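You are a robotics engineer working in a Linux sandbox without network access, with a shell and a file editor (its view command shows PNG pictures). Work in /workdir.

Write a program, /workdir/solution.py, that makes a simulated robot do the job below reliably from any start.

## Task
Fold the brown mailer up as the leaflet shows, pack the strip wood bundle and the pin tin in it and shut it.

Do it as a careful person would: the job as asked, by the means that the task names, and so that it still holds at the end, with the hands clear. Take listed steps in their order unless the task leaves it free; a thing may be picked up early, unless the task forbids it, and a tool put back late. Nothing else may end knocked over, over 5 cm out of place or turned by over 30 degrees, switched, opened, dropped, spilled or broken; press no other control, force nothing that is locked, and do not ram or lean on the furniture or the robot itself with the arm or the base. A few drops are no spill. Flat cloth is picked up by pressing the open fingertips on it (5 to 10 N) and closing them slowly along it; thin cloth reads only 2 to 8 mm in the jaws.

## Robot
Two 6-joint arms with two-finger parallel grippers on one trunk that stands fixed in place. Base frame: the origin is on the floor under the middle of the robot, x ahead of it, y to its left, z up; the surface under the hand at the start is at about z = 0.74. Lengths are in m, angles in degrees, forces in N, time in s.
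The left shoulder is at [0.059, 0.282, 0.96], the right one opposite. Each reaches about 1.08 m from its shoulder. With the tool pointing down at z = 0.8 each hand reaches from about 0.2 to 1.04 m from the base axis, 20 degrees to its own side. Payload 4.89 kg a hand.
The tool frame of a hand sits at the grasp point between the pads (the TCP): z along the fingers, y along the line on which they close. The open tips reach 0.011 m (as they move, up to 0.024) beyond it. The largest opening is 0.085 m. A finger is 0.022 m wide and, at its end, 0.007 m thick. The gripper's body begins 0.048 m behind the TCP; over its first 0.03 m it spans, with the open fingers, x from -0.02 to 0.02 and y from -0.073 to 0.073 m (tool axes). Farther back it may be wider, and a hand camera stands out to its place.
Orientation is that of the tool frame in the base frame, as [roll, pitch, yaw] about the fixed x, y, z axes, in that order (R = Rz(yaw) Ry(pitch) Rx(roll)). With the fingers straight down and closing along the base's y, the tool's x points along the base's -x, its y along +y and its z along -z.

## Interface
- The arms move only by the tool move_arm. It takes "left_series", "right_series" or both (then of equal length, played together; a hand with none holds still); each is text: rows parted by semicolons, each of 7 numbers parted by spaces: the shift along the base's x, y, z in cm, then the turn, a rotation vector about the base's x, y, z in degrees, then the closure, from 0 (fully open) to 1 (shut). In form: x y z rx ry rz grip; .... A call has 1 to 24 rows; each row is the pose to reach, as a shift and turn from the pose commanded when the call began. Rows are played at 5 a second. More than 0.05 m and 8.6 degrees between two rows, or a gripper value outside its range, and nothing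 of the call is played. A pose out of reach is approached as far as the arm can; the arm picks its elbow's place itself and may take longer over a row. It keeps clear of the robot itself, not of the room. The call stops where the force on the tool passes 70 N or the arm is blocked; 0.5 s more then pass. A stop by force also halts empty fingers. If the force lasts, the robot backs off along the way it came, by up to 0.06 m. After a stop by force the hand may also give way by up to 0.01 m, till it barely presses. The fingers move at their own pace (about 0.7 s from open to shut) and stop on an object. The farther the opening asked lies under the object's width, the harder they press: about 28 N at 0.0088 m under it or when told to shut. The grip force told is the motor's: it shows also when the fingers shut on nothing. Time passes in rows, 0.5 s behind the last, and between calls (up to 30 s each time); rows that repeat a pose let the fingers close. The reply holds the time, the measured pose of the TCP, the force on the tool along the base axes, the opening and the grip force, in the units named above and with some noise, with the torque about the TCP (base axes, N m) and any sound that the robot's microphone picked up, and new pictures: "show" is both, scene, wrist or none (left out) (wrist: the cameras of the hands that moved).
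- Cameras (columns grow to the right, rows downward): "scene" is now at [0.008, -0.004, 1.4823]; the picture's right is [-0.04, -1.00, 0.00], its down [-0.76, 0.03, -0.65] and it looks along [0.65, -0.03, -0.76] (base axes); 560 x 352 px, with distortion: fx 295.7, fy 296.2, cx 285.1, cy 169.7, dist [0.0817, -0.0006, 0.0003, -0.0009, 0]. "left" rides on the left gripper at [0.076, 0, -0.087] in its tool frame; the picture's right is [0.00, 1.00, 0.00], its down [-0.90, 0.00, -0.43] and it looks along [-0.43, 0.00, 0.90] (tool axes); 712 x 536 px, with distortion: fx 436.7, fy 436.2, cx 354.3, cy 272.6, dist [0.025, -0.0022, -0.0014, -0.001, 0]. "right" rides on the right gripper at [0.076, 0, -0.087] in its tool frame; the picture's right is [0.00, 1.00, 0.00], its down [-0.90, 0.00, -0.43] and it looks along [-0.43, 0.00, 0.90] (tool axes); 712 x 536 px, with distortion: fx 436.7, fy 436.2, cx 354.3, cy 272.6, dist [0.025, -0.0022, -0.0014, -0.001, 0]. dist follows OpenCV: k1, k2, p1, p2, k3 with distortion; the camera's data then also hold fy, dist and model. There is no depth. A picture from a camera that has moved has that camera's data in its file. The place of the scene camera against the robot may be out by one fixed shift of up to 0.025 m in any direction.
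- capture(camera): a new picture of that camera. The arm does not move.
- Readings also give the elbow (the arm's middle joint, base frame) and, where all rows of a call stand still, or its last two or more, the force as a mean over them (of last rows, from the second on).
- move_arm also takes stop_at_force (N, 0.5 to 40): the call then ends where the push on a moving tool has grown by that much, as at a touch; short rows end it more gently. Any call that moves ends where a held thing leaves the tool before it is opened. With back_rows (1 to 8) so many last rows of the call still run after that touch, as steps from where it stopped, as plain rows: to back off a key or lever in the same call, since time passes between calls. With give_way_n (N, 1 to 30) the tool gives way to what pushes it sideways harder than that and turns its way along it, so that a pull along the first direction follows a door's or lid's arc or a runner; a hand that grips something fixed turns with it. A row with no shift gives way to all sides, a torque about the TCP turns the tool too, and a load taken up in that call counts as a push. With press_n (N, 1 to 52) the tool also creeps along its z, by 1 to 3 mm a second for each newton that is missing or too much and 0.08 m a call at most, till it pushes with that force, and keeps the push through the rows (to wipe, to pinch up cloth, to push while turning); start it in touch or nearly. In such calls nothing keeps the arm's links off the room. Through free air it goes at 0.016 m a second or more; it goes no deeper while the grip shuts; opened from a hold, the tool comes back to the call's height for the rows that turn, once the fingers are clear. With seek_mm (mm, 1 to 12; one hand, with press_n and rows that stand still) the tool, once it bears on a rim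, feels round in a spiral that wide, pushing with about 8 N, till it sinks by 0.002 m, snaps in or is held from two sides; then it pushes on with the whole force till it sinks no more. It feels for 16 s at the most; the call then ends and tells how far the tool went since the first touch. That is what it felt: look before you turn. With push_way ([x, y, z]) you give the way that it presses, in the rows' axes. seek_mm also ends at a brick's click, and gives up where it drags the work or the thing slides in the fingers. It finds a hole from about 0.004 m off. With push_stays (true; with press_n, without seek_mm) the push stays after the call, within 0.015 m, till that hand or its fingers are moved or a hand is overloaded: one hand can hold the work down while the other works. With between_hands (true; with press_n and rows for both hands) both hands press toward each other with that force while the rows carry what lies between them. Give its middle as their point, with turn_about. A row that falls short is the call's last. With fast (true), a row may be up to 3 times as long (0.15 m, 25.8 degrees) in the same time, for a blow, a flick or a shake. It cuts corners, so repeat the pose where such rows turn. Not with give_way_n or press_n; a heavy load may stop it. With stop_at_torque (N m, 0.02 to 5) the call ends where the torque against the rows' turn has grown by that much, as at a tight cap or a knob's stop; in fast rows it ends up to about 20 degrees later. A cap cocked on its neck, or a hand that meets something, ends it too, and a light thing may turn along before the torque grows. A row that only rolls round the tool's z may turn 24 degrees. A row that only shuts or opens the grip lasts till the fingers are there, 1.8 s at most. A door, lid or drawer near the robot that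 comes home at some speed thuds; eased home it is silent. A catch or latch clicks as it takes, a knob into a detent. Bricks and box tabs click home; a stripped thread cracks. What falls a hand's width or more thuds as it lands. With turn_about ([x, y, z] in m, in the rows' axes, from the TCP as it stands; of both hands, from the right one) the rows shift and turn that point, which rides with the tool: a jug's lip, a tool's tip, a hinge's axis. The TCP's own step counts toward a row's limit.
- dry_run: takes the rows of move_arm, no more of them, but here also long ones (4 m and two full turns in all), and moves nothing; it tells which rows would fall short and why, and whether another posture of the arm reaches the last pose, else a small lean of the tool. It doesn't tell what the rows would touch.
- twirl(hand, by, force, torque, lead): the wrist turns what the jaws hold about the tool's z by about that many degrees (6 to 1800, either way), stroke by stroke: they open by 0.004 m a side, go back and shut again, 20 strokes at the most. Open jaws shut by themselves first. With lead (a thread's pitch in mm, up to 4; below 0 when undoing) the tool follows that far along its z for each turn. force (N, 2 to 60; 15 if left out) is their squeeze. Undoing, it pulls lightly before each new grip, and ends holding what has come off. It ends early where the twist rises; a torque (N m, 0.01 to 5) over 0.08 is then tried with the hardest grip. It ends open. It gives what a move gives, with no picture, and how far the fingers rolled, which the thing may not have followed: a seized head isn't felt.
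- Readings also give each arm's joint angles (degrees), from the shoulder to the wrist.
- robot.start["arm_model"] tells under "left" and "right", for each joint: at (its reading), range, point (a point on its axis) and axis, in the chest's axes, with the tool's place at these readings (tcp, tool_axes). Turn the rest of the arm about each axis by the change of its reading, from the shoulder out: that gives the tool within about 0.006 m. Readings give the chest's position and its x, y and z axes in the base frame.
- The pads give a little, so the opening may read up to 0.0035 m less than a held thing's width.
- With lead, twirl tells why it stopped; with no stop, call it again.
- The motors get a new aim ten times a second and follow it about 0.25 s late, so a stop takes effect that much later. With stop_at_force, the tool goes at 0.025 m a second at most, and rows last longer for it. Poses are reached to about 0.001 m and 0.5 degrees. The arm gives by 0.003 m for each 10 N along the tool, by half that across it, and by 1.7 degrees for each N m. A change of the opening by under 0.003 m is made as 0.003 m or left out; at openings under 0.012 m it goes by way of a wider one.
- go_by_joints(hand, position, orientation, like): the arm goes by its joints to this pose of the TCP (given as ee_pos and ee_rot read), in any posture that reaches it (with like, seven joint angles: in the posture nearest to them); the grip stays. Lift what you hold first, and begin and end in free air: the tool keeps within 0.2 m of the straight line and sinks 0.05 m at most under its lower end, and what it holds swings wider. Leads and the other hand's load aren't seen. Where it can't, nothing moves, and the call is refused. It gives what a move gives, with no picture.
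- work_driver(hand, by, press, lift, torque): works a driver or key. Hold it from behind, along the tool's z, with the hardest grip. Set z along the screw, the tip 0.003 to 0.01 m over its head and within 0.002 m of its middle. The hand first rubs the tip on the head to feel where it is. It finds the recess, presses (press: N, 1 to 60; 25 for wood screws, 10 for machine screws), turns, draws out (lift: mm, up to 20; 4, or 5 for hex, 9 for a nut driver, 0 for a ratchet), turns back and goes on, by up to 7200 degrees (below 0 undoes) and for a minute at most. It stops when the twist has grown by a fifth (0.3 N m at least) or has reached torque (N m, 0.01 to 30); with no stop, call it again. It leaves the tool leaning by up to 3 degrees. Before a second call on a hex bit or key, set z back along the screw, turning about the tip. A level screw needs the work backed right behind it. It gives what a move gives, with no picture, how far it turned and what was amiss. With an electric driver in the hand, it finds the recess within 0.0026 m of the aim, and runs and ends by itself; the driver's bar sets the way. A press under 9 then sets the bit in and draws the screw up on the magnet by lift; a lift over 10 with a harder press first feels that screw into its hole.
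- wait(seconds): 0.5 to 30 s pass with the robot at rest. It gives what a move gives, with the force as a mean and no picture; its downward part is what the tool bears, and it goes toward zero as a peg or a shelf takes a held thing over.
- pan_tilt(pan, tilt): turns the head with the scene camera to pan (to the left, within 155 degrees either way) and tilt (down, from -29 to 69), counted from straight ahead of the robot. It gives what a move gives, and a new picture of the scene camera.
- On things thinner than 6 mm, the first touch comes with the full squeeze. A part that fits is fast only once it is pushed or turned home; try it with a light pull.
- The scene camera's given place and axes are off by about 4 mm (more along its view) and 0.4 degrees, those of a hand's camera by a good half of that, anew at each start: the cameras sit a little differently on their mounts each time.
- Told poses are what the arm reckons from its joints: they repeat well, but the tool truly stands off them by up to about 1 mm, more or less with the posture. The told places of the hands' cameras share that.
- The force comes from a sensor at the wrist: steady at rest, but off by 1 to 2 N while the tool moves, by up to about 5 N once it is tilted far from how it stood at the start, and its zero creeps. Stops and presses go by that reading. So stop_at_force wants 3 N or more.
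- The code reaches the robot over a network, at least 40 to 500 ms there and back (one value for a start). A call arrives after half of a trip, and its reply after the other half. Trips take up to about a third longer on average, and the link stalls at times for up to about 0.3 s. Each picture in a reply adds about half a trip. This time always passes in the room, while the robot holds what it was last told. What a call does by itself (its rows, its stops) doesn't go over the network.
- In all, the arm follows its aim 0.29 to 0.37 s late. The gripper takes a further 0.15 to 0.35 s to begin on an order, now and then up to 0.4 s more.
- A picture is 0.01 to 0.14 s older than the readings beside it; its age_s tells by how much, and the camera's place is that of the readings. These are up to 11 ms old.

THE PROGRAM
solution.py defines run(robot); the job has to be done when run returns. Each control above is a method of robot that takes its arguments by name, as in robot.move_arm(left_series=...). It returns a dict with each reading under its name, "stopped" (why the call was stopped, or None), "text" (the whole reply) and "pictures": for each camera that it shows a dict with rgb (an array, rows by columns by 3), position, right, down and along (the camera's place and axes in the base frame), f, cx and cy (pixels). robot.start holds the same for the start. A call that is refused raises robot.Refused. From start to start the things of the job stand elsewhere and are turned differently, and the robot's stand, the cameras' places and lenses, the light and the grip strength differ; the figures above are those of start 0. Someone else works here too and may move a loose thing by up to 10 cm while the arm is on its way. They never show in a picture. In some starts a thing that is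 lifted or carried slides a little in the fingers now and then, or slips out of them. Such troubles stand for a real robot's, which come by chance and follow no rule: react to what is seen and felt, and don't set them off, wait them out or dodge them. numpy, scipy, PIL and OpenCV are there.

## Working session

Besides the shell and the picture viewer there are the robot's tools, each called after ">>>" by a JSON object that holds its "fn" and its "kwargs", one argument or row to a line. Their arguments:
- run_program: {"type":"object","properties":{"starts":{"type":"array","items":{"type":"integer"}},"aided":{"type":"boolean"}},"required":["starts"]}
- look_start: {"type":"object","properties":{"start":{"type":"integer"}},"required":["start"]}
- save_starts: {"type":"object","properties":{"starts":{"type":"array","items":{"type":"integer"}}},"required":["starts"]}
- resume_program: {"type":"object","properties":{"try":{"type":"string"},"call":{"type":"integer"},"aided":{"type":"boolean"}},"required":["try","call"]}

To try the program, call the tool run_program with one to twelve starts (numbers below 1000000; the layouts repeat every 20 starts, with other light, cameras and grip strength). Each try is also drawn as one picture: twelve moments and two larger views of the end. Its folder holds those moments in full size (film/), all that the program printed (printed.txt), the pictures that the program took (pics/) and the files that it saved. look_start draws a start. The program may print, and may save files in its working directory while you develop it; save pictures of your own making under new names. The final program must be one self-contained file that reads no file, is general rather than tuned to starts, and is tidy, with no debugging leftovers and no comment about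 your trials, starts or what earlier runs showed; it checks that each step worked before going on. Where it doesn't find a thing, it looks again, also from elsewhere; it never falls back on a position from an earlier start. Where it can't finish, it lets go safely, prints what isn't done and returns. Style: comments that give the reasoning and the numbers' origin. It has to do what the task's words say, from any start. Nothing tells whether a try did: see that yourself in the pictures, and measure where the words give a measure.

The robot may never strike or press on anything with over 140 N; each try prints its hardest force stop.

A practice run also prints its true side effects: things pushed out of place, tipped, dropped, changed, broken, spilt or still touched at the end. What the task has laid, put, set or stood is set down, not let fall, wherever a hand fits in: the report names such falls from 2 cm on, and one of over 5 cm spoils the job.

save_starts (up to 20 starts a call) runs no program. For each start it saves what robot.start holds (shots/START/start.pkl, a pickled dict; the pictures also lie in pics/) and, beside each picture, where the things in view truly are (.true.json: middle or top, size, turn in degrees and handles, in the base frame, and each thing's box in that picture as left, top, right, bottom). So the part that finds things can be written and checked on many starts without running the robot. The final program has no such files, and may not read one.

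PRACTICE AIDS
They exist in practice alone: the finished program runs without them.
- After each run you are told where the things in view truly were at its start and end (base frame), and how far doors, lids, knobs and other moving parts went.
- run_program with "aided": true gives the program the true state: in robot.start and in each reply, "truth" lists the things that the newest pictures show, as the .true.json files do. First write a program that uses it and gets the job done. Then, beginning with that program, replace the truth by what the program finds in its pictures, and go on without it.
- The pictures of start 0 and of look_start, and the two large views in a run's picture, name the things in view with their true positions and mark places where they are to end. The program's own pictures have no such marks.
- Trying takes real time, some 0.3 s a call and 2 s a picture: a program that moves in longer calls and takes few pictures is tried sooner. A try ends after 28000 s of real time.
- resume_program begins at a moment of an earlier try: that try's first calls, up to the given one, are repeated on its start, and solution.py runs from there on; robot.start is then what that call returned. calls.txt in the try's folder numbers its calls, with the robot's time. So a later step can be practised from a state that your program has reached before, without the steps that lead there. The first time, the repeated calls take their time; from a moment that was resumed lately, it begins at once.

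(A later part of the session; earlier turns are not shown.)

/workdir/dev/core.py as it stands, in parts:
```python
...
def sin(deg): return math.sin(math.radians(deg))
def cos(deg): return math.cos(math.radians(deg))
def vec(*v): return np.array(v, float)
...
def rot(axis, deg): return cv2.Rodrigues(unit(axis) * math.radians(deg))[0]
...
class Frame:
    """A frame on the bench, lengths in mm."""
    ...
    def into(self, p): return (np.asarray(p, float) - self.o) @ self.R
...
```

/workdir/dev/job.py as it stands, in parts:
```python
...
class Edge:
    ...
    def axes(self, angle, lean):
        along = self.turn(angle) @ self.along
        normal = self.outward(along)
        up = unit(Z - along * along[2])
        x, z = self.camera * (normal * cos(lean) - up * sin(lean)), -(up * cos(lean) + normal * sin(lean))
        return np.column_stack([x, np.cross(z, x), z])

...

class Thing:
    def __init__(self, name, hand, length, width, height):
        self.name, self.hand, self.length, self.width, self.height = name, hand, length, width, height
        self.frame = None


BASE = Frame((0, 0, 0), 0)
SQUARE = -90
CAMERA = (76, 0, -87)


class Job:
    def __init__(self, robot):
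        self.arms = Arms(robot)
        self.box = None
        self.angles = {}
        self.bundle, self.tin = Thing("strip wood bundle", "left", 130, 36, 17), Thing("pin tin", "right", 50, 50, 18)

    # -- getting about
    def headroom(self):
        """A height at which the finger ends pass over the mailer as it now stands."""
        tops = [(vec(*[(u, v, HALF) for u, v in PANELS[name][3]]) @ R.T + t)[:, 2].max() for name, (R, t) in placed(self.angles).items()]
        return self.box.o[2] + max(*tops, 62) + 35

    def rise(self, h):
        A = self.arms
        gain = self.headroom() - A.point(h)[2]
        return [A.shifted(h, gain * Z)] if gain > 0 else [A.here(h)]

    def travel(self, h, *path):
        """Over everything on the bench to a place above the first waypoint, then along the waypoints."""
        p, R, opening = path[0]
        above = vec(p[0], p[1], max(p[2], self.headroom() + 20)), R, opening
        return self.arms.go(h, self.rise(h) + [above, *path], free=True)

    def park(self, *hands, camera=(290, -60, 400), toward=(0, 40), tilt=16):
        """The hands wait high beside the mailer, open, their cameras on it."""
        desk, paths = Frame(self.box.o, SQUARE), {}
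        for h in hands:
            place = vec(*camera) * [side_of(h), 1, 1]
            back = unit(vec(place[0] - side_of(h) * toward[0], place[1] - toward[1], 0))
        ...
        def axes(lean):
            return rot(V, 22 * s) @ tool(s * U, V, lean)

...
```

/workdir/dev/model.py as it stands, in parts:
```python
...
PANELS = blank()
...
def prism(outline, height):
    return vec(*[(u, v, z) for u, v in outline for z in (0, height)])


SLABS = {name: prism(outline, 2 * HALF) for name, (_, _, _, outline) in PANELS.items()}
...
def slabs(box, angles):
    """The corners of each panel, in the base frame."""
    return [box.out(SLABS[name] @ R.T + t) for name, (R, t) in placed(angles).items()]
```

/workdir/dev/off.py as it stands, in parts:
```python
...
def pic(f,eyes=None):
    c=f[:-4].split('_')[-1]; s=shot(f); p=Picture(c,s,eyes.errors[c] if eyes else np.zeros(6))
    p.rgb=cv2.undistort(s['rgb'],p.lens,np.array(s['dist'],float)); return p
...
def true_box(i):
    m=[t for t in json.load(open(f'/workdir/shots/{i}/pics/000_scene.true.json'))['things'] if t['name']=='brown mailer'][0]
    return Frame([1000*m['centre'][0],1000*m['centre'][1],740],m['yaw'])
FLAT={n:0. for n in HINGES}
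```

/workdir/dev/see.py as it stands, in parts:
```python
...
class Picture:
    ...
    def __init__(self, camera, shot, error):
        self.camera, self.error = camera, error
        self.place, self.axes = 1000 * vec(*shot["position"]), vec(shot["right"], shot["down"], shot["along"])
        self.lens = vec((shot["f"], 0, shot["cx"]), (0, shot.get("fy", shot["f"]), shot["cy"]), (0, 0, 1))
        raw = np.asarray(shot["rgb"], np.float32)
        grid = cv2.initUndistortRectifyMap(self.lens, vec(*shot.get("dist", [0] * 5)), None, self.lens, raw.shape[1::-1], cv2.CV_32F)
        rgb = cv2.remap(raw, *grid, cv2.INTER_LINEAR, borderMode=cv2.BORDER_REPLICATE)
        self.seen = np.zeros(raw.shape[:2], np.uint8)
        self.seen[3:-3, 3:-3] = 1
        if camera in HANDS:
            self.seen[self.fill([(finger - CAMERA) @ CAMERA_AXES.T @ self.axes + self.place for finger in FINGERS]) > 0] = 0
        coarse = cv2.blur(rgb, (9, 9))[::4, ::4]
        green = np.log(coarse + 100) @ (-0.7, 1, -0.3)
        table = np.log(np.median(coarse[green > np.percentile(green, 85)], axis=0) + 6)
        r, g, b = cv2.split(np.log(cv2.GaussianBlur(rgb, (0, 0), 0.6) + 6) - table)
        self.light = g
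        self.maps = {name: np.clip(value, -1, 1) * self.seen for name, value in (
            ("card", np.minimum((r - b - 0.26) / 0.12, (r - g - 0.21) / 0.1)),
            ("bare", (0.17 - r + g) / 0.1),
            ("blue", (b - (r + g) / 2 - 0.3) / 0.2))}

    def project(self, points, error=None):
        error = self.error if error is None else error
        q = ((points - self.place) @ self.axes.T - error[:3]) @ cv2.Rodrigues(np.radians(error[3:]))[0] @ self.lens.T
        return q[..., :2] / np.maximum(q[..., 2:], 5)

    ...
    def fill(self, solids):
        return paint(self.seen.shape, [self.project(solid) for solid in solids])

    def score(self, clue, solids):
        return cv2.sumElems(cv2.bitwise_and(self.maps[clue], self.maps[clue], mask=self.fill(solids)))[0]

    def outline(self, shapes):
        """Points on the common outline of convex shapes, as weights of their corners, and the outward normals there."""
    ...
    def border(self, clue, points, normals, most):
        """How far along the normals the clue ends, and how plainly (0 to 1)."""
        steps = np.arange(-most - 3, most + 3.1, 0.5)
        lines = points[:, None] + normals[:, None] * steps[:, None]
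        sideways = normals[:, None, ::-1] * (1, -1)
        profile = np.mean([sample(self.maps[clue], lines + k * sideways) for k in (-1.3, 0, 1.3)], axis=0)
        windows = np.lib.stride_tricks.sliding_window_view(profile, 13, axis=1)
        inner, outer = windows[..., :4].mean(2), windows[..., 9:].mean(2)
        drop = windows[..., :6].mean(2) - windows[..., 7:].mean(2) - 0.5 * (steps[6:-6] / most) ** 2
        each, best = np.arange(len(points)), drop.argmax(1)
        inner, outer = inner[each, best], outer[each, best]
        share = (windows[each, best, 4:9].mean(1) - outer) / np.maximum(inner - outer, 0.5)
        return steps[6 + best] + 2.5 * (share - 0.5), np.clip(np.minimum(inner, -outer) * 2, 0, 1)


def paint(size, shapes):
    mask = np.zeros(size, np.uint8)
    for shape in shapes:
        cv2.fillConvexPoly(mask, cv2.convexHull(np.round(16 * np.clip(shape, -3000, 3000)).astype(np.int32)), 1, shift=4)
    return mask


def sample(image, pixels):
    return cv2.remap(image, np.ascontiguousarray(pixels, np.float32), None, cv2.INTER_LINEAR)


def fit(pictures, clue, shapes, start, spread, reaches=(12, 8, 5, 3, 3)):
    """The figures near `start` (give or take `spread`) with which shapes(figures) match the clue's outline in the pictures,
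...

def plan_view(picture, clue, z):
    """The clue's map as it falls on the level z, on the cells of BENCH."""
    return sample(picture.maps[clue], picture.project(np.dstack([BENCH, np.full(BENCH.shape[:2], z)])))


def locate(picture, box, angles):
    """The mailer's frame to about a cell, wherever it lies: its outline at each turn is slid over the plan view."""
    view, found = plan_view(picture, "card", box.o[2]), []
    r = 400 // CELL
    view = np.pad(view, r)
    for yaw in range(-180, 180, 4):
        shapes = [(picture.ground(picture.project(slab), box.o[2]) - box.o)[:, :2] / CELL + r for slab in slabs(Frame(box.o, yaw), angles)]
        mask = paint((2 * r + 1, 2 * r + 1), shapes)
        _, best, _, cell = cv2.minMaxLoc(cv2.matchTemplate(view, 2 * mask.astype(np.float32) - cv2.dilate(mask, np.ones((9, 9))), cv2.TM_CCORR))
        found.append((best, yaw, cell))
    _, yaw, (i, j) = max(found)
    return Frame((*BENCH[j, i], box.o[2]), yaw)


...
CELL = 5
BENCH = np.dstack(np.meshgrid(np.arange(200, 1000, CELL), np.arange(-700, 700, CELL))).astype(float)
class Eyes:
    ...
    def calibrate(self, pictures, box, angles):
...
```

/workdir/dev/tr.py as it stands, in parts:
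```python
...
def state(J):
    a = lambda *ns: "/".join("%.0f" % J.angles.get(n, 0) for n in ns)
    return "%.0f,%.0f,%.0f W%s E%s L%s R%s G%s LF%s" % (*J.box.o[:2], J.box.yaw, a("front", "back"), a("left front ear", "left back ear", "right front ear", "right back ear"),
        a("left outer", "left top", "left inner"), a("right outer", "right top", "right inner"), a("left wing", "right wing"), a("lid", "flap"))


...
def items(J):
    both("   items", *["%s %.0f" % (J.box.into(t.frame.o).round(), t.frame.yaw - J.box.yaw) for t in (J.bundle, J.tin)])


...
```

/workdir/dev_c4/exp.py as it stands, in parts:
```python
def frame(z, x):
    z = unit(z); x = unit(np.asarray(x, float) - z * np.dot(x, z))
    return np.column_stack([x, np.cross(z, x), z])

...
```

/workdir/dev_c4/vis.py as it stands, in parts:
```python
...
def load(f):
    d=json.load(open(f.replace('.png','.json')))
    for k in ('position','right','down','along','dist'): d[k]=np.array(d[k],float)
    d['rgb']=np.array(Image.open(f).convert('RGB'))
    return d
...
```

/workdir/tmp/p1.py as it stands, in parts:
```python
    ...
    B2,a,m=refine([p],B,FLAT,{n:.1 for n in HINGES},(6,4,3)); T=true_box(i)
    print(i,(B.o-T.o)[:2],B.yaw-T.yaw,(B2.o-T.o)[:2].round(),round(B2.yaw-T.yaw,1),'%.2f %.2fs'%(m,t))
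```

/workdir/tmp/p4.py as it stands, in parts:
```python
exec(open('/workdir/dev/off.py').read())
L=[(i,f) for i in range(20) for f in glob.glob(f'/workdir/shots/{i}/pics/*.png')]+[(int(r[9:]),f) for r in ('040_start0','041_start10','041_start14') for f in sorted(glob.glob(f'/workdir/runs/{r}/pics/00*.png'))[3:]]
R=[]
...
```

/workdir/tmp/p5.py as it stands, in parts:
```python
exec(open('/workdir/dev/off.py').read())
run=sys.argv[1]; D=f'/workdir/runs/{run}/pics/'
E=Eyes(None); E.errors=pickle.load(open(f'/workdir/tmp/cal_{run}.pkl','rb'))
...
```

View /workdir/tmp/a.png

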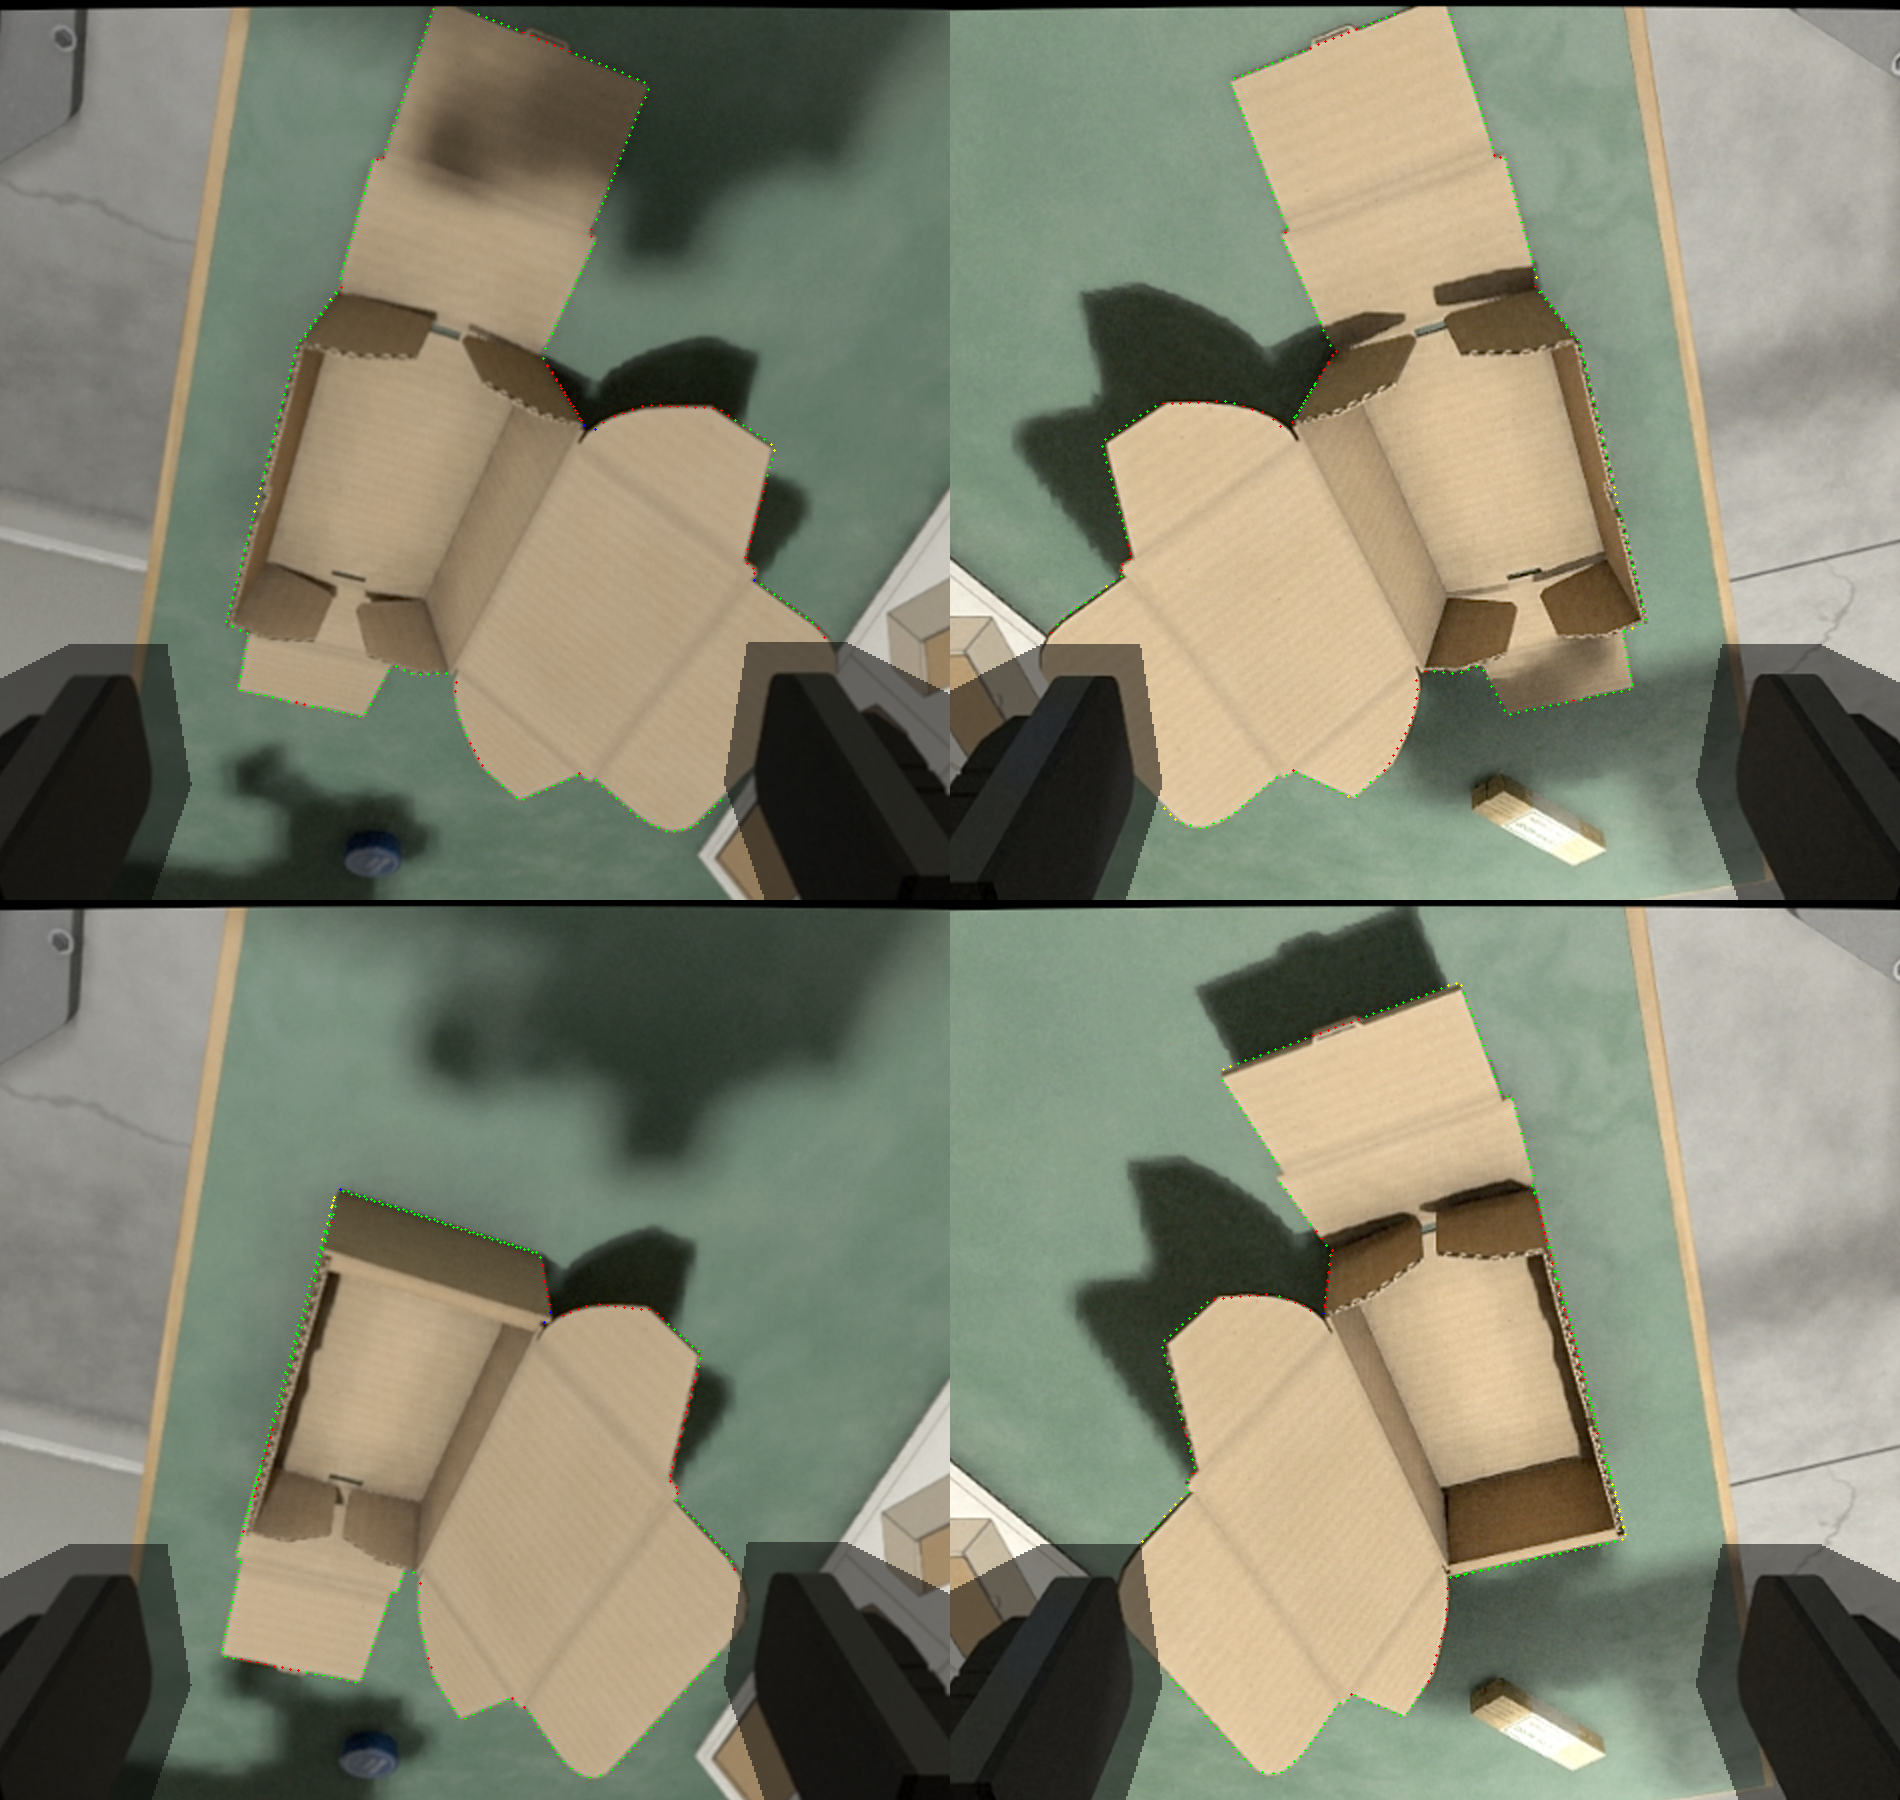

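```bash
cd /workdir && cat > tmp/p6.py <<'E'
exec(open('/workdir/dev/off.py').read())
rows=[]; names=[(n,i//2) for n in PANELS for i in range(len(SLABS[n]))]
for run in ('040_start0','041_start10','041_start14'):
    D=f'/workdir/runs/{run}/pics/'; fs=[f for f in sorted(glob.glob(D+'*.png')) if not os.path.basename(f).startswith('000')]
    E=Eyes(None); ps=[pic(f,E) for f in fs if 'scene' not in f][:4]
    B=locate(ps[2],true_box(int(run[9:])),FLAT); B,m=E.calibrate(ps,B,FLAT); print(run,(B.o-true_box(int(run[9:])).o).round(2),round(B.yaw,2),round(m,2),E.errors['left'].round(2),E.errors['right'].round(2))
    for p in ps:
        sh=[p.project(s) for s in slabs(B,FLAT)]; w,n=p.outline(sh); P=w@np.concatenate(sh); m,s=p.border('card',P,n,3)
        l=sample(p.light,(P+m[:,None]*n)[:,None]+n[:,None]*vec(-1.5,1.5)[:,None])
        q=B.into(w@np.concatenate(slabs(B,FLAT)))
        for k in range(len(P)):
            if s[k]>.5 and abs(m[k])<2.5:
                a,b=np.nonzero(w[k])[0]; nm=names[a][0]; ol=PANELS[nm][3]
                seg=tuple(sorted([(abs(ol[names[j][1]][0]),ol[names[j][1]][1]) for j in (a,b)]))
                rows.append((m[k],l[k,0]-l[k,1],q[k,2],nm.replace('left ','').replace('right ',''),seg))
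M=np.array([r[:3] for r in rows])
for top in (0,1):
  for lo,hi in ((-2,-.5),(-.5,-.2),(-.2,0),(0,.2),(.2,.4),(.4,.7),(.7,1),(1,3)):
    k=(M[:,1]>lo)&(M[:,1]<=hi)&((M[:,2]>1.4)==top)
    if k.sum()>5: print(top,lo,hi,k.sum(),'%.2f %.2f'%(np.median(M[k,0]),M[k,0].std()))
for key in sorted({r[3:] for r in rows}):
    v=[r[0] for r in rows if r[3:]==key]
    if len(v)>12: print(key,len(v),'%.2f %.2f'%(np.median(v),np.std(v)))
E
python3 tmp/p6.py
```

```text
040_start0 [-0.4  -0.55  0.  ] -133.48 0.94 [-0.22 -2.69  0.76  0.09 -0.2   0.05] [ 0.88 -0.7  -1.15 -0.11 -0.23  0.27]
041_start10 [-1.11  1.48  0.  ] -130.69 0.94 [ 0.14  1.04  1.6  -0.01  0.1   0.15] [-2.65  0.53  1.88 -0.24 -0.09  0.01]
041_start14 [-1.7  -0.52  0.  ] -94.11 0.96 [ 0.89 -2.84  3.71 -0.3  -0.06  0.22] [-1.66  0.14 -2.91 -0.01 -0.14  0.2 ]
0 -0.2 0 16 -0.31 1.05
0 0 0.2 140 0.01 0.78
0 0.2 0.4 1030 -0.08 0.50
0 0.4 0.7 151 0.21 0.37
1 -0.2 0 29 -0.43 1.21
1 0 0.2 151 -0.04 0.73
1 0.2 0.4 1730 -0.04 0.45
1 0.4 0.7 244 0.17 0.57
1 0.7 1 20 0.54 0.12
('back ear', ((92.5, 110), (115, 110))) 92 -0.35 0.55
('back ear', ((115, 110), (140, 94))) 132 -0.39 0.38
('back ear', ((140, 54), (140, 94))) 178 -0.18 0.56
('flap', ((58, 266.5), (58, 266.5))) 227 -0.10 0.14
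('flap', ((58, 266.5), (73.5, 260))) 55 0.46 0.45
('flap', ((73.5, 260), (80, 244.5))) 53 0.63 0.47
('flap', ((80, 211.5), (80, 244.5))) 107 -0.01 0.29
('front', ((92.5, -112.3), (92.5, -112.3))) 477 0.06 0.37
('front ear', ((92.5, -110), (115, -110))) 108 -0.21 0.76
('front ear', ((115, -110), (140, -94))) 128 -0.37 0.53
('front ear', ((140, -94), (140, -54))) 231 -0.15 0.52
('inner', ((163.5, -49), (222.5, -46))) 278 -0.08 0.37
('inner', ((163.5, 49), (222.5, 46))) 268 -0.09 0.32
('inner', ((222.5, -46), (222.5, 46))) 347 0.04 0.65
('lid', ((84.5, 112.3), (84.5, 211.5))) 22 0.80 0.62
('lid', ((84.5, 211.5), (84.5, 211.5))) 16 0.58 0.36
('outer', ((95.5, -53), (156.5, -53))) 81 0.06 0.28
('outer', ((95.5, 53), (156.5, 53))) 79 0.06 0.29
('outer', ((156.5, -53), (156.5, 53))) 35 1.18 0.62
('top', ((156.5, -49), (163.5, -49))) 19 0.09 0.72
('top', ((156.5, 49), (163.5, 49))) 23 0.10 0.38
('wing', ((84.5, 114), (104, 120))) 42 0.00 0.32
('wing', ((84.5, 205), (136.5, 187))) 206 0.13 0.32
('wing', ((104, 120), (119.5, 132))) 80 -0.66 0.29
('wing', ((119.5, 132), (136.5, 159))) 134 0.21 0.64
('wing', ((136.5, 159), (136.5, 187))) 97 -0.11 0.27
```

```bash
cd /workdir && python3 - <<'E'
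s=open('dev/see.py').read()
s=s.replace('''            ("bare", (0.17 - r + g) / 0.1),
''','''            ("stuff", (r - g - 0.16) / 0.1),
''')
s=s.replace('''        return steps[6 + best] + 2.5 * (share - 0.5), np.clip''','''        miss = steps[6 + best] + 2.5 * (share - 0.5)
        bright = sample(self.light, points[:, None] + normals[:, None] * (miss[:, None] + (-1.5, 1.5))[..., None]) @ (1, -1)
        return miss - np.clip(0.8 * (bright - 0.3), -0.8, 0.8), np.clip''')
s=s.replace('''def plan_view(picture, clue, z):
    """The clue's map as it falls on the level z, on the cells of BENCH."""
    return sample(picture.maps[clue], picture.project(np.dstack([BENCH, np.full(BENCH.shape[:2], z)])))
''','''def plan_view(picture, image, z):
    """An image in the picture's pixels as it falls on the level z, on the cells of BENCH."""
    return sample(image, picture.project(np.dstack([BENCH, np.full(BENCH.shape[:2], z)])))
''').replace('plan_view(picture, "card", box.o[2])','plan_view(picture, picture.maps["card"], box.o[2])')
s+='''

class Thing:
    def __init__(self, name, clue, outline, height):
        self.name, self.clue, self.solid = name, clue, prism(outline, height)
        self.length, self.width, self.height = np.ptp(self.solid, axis=0)
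        self.frame = None

    def find(self, picture, mailer):
        """Where on the bench the picture shows the thing, or None."""
        if self.clue == "stuff":
            picture.hide(mailer)
        level = TABLE + self.height / 2
        clue, light = (plan_view(picture, image, level) for image in (picture.maps[self.clue], np.clip(picture.light, -1.2, 0.3)))
        card = plan_view(picture, picture.maps["card"], level)
        found = []
        for yaw in range(0, 180 if self.length > self.width else 1, 6):
            def patch(scale, wider=0):
                return cv2.dilate(paint((41, 41), [(self.solid * scale @ rot(Z, yaw).T)[:, :2] / CELL + 20]), np.ones((2 * wider + 1,) * 2)).astype(np.float32)
            inside, around, label = patch(0.9), patch(1, 4) - patch(1, 2), patch((0.35, 0.7, 1))
            contrast = inside / inside.sum() - around / around.sum()
            score = cv2.filter2D(clue, -1, contrast)
            if self.clue == "stuff":
                score += np.minimum(cv2.filter2D(light, -1, contrast), 0) - 0.5 * np.maximum(cv2.filter2D(card, -1, label / label.sum()), 0)
            _, best, _, cell = cv2.minMaxLoc(score)
            found.append((best, yaw, cell))
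        best, yaw, (i, j) = max(found)
        self.DEBUG = best
        return self.refine([picture], Frame((*BENCH[j, i], TABLE), yaw)) if best > 1 else None

    def refine(self, pictures, frame):
        def placed_at(x):
            return Frame((x[0], x[1], frame.o[2]), x[2])

        x, match = fit(pictures, self.clue, lambda x: [[picture.project(placed_at(x).out(self.solid))] for picture in pictures], (*frame.o[:2], frame.yaw), (20, 20, 10))
        self.DEBUG = self.DEBUG, match
        return placed_at(x) if match > 0.5 else None


TABLE = 740
def bundle(): return Thing("strip wood bundle", "stuff", [(65, 18), (-65, 18), (-65, -18), (65, -18)], 17)
def tin(): return Thing("pin tin", "blue", [(25 * cos(a), 25 * sin(a)) for a in range(0, 360, 30)], 18)
'''
s=s.replace('''    def score(self, clue, solids):''','''    def hide(self, solids):
        shown = 1 - cv2.dilate(self.fill(solids), np.ones((5, 5)))
        self.seen, self.maps = self.seen * shown, {name: image * shown for name, image in self.maps.items()}

    def score(self, clue, solids):''')
open('dev/see.py','w').write(s)
E
python3 tmp/p6.py | head -12; cat > tmp/p7.py <<'E'
exec(open('/workdir/dev/off.py').read())
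def tru(i,n):
    t=[t for t in json.load(open(f'/workdir/shots/{i}/pics/000_scene.true.json'))['things'] if t['name']==n][0]; return Frame([1000*t['centre'][0],1000*t['centre'][1],740],t['yaw'])
for i in range(20):
    out='%2d'%i
    for cam in ('scene','left','right'):
        p=pic(f'/workdir/shots/{i}/pics/000_{cam}.png'); B=true_box(i)
        if cam=='scene':
            E=Eyes(None); p.error=E.errors['scene']; b=locate(p,B,FLAT); p.error[:3]=p.axes@(B.o-b.o)
            x,m=fit([p],'card',lambda x:[[p.project(s,x) for s in slabs(B,FLAT)]],p.error,[15]*3+[.5]*3); p.error=x
        for th in (tin(),bundle()):
            t=time.time(); F=th.find(p,slabs(B,FLAT)); T=tru(i,th.name)
            out+=' |%s%s %s %s'%(cam[0],th.name[0],np.round(th.DEBUG,1),'-' if F is None else '%.0f,%.0f'%tuple((F.o-T.o)[:2])+(',%.0f'%((F.yaw-T.yaw+90)%180-90) if th.clue=='stuff' else ''))
    print(out)
print(time.time()-t)
E
python3 tmp/p7.py
```

```text
040_start0 [-0.4  -0.52  0.  ] -133.48 0.94 [-0.19 -2.68  0.79  0.09 -0.2   0.05] [ 0.97 -0.76 -1.22 -0.12 -0.24  0.25]
041_start10 [-1.09  1.5   0.  ] -130.69 0.94 [ 0.14  1.13  1.57 -0.01  0.1   0.16] [-2.53  0.6   1.8  -0.24 -0.1   0.01]
041_start14 [-1.65 -0.5   0.  ] -94.11 0.96 [ 1.08 -2.77  3.58 -0.3  -0.07  0.22] [-1.63  0.14 -2.96 -0.02 -0.15  0.19]
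0 -0.5 -0.2 6 -0.80 0.87
0 -0.2 0 22 0.44 1.03
0 0 0.2 191 -0.00 0.71
0 0.2 0.4 926 -0.07 0.48
0 0.4 0.7 193 0.12 0.38
1 -0.2 0 27 -0.24 0.79
1 0 0.2 163 0.12 0.69
1 0.2 0.4 1686 -0.04 0.45
1 0.4 0.7 272 0.10 0.53
 0 |sp [1.9 1. ] 1,-3 |ss [1.8 1. ] -0,1,-3 |lp 0.6 - |ls [1.8 1. ] 3,-1,-1 |rp [1.7 1. ] -0,0 |rs [1.1 0.5] -
 1 |sp [2. 1.] -0,2 |ss [1.6 1. ] -1,-1,1 |lp 0.6 - |ls [1.1 0.5] - |rp 0.6 - |rs [1.  0.2] -Traceback (most recent call last):
  File "/workdir/tmp/p7.py", line 12, in <module>
    t=time.time(); F=th.find(p,slabs(B,FLAT)); T=tru(i,th.name)
                     ~~~~~~~^^^^^^^^^^^^^^^^^
  File "<string>", line 224, in find
  File "<string>", line 230, in refine
  File "<string>", line 108, in fit
  File "<string>", line 65, in outline
ValueError: need at least one array to concatenate
```

```bash
cd /workdir; ls; ls dev tmp | head -100; wc -l dev/*.py; cat dev/mk.sh
```

```text
__pycache__
dev
dev_c4
pics
runs
shots
solution.py
start0
tmp
dev:
base.py
chk.py
core.py
dbg.py
exp.py
fake.py
job.py
mk.sh
model.py
mont.py
off.py
r.py
s1.py
s1h.py
see.py
t1.py
t2.py
t3.py
t4.py
tr.py
vis.py

tmp:
a.png
b.png
c1.py
c2.py
c3.py
c4.py
c5.py
c6.py
cal_040_start0.pkl
cal_041_start10.pkl
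cal_041_start14.pkl
m0.png
m1.png
o1
o2
ov.py
p1.py
p2.py
p3.py
p4.py
p5.py
p6.py
p7.py
   72 dev/base.py
   82 dev/chk.py
  126 dev/core.py
   41 dev/dbg.py
   51 dev/exp.py
   48 dev/fake.py
  468 dev/job.py
   66 dev/model.py
   20 dev/mont.py
   21 dev/off.py
   51 dev/r.py
   83 dev/s1.py
   47 dev/s1h.py
  237 dev/see.py
   20 dev/t1.py
   25 dev/t2.py
   61 dev/t3.py
   39 dev/t4.py
   35 dev/tr.py
   19 dev/vis.py
 1612 total
cd /workdir; cat dev/core.py dev/dbg.py dev/model.py dev/job.py dev/tr.py dev/r.py > solution.py; python3 -m py_compile solution.py
```

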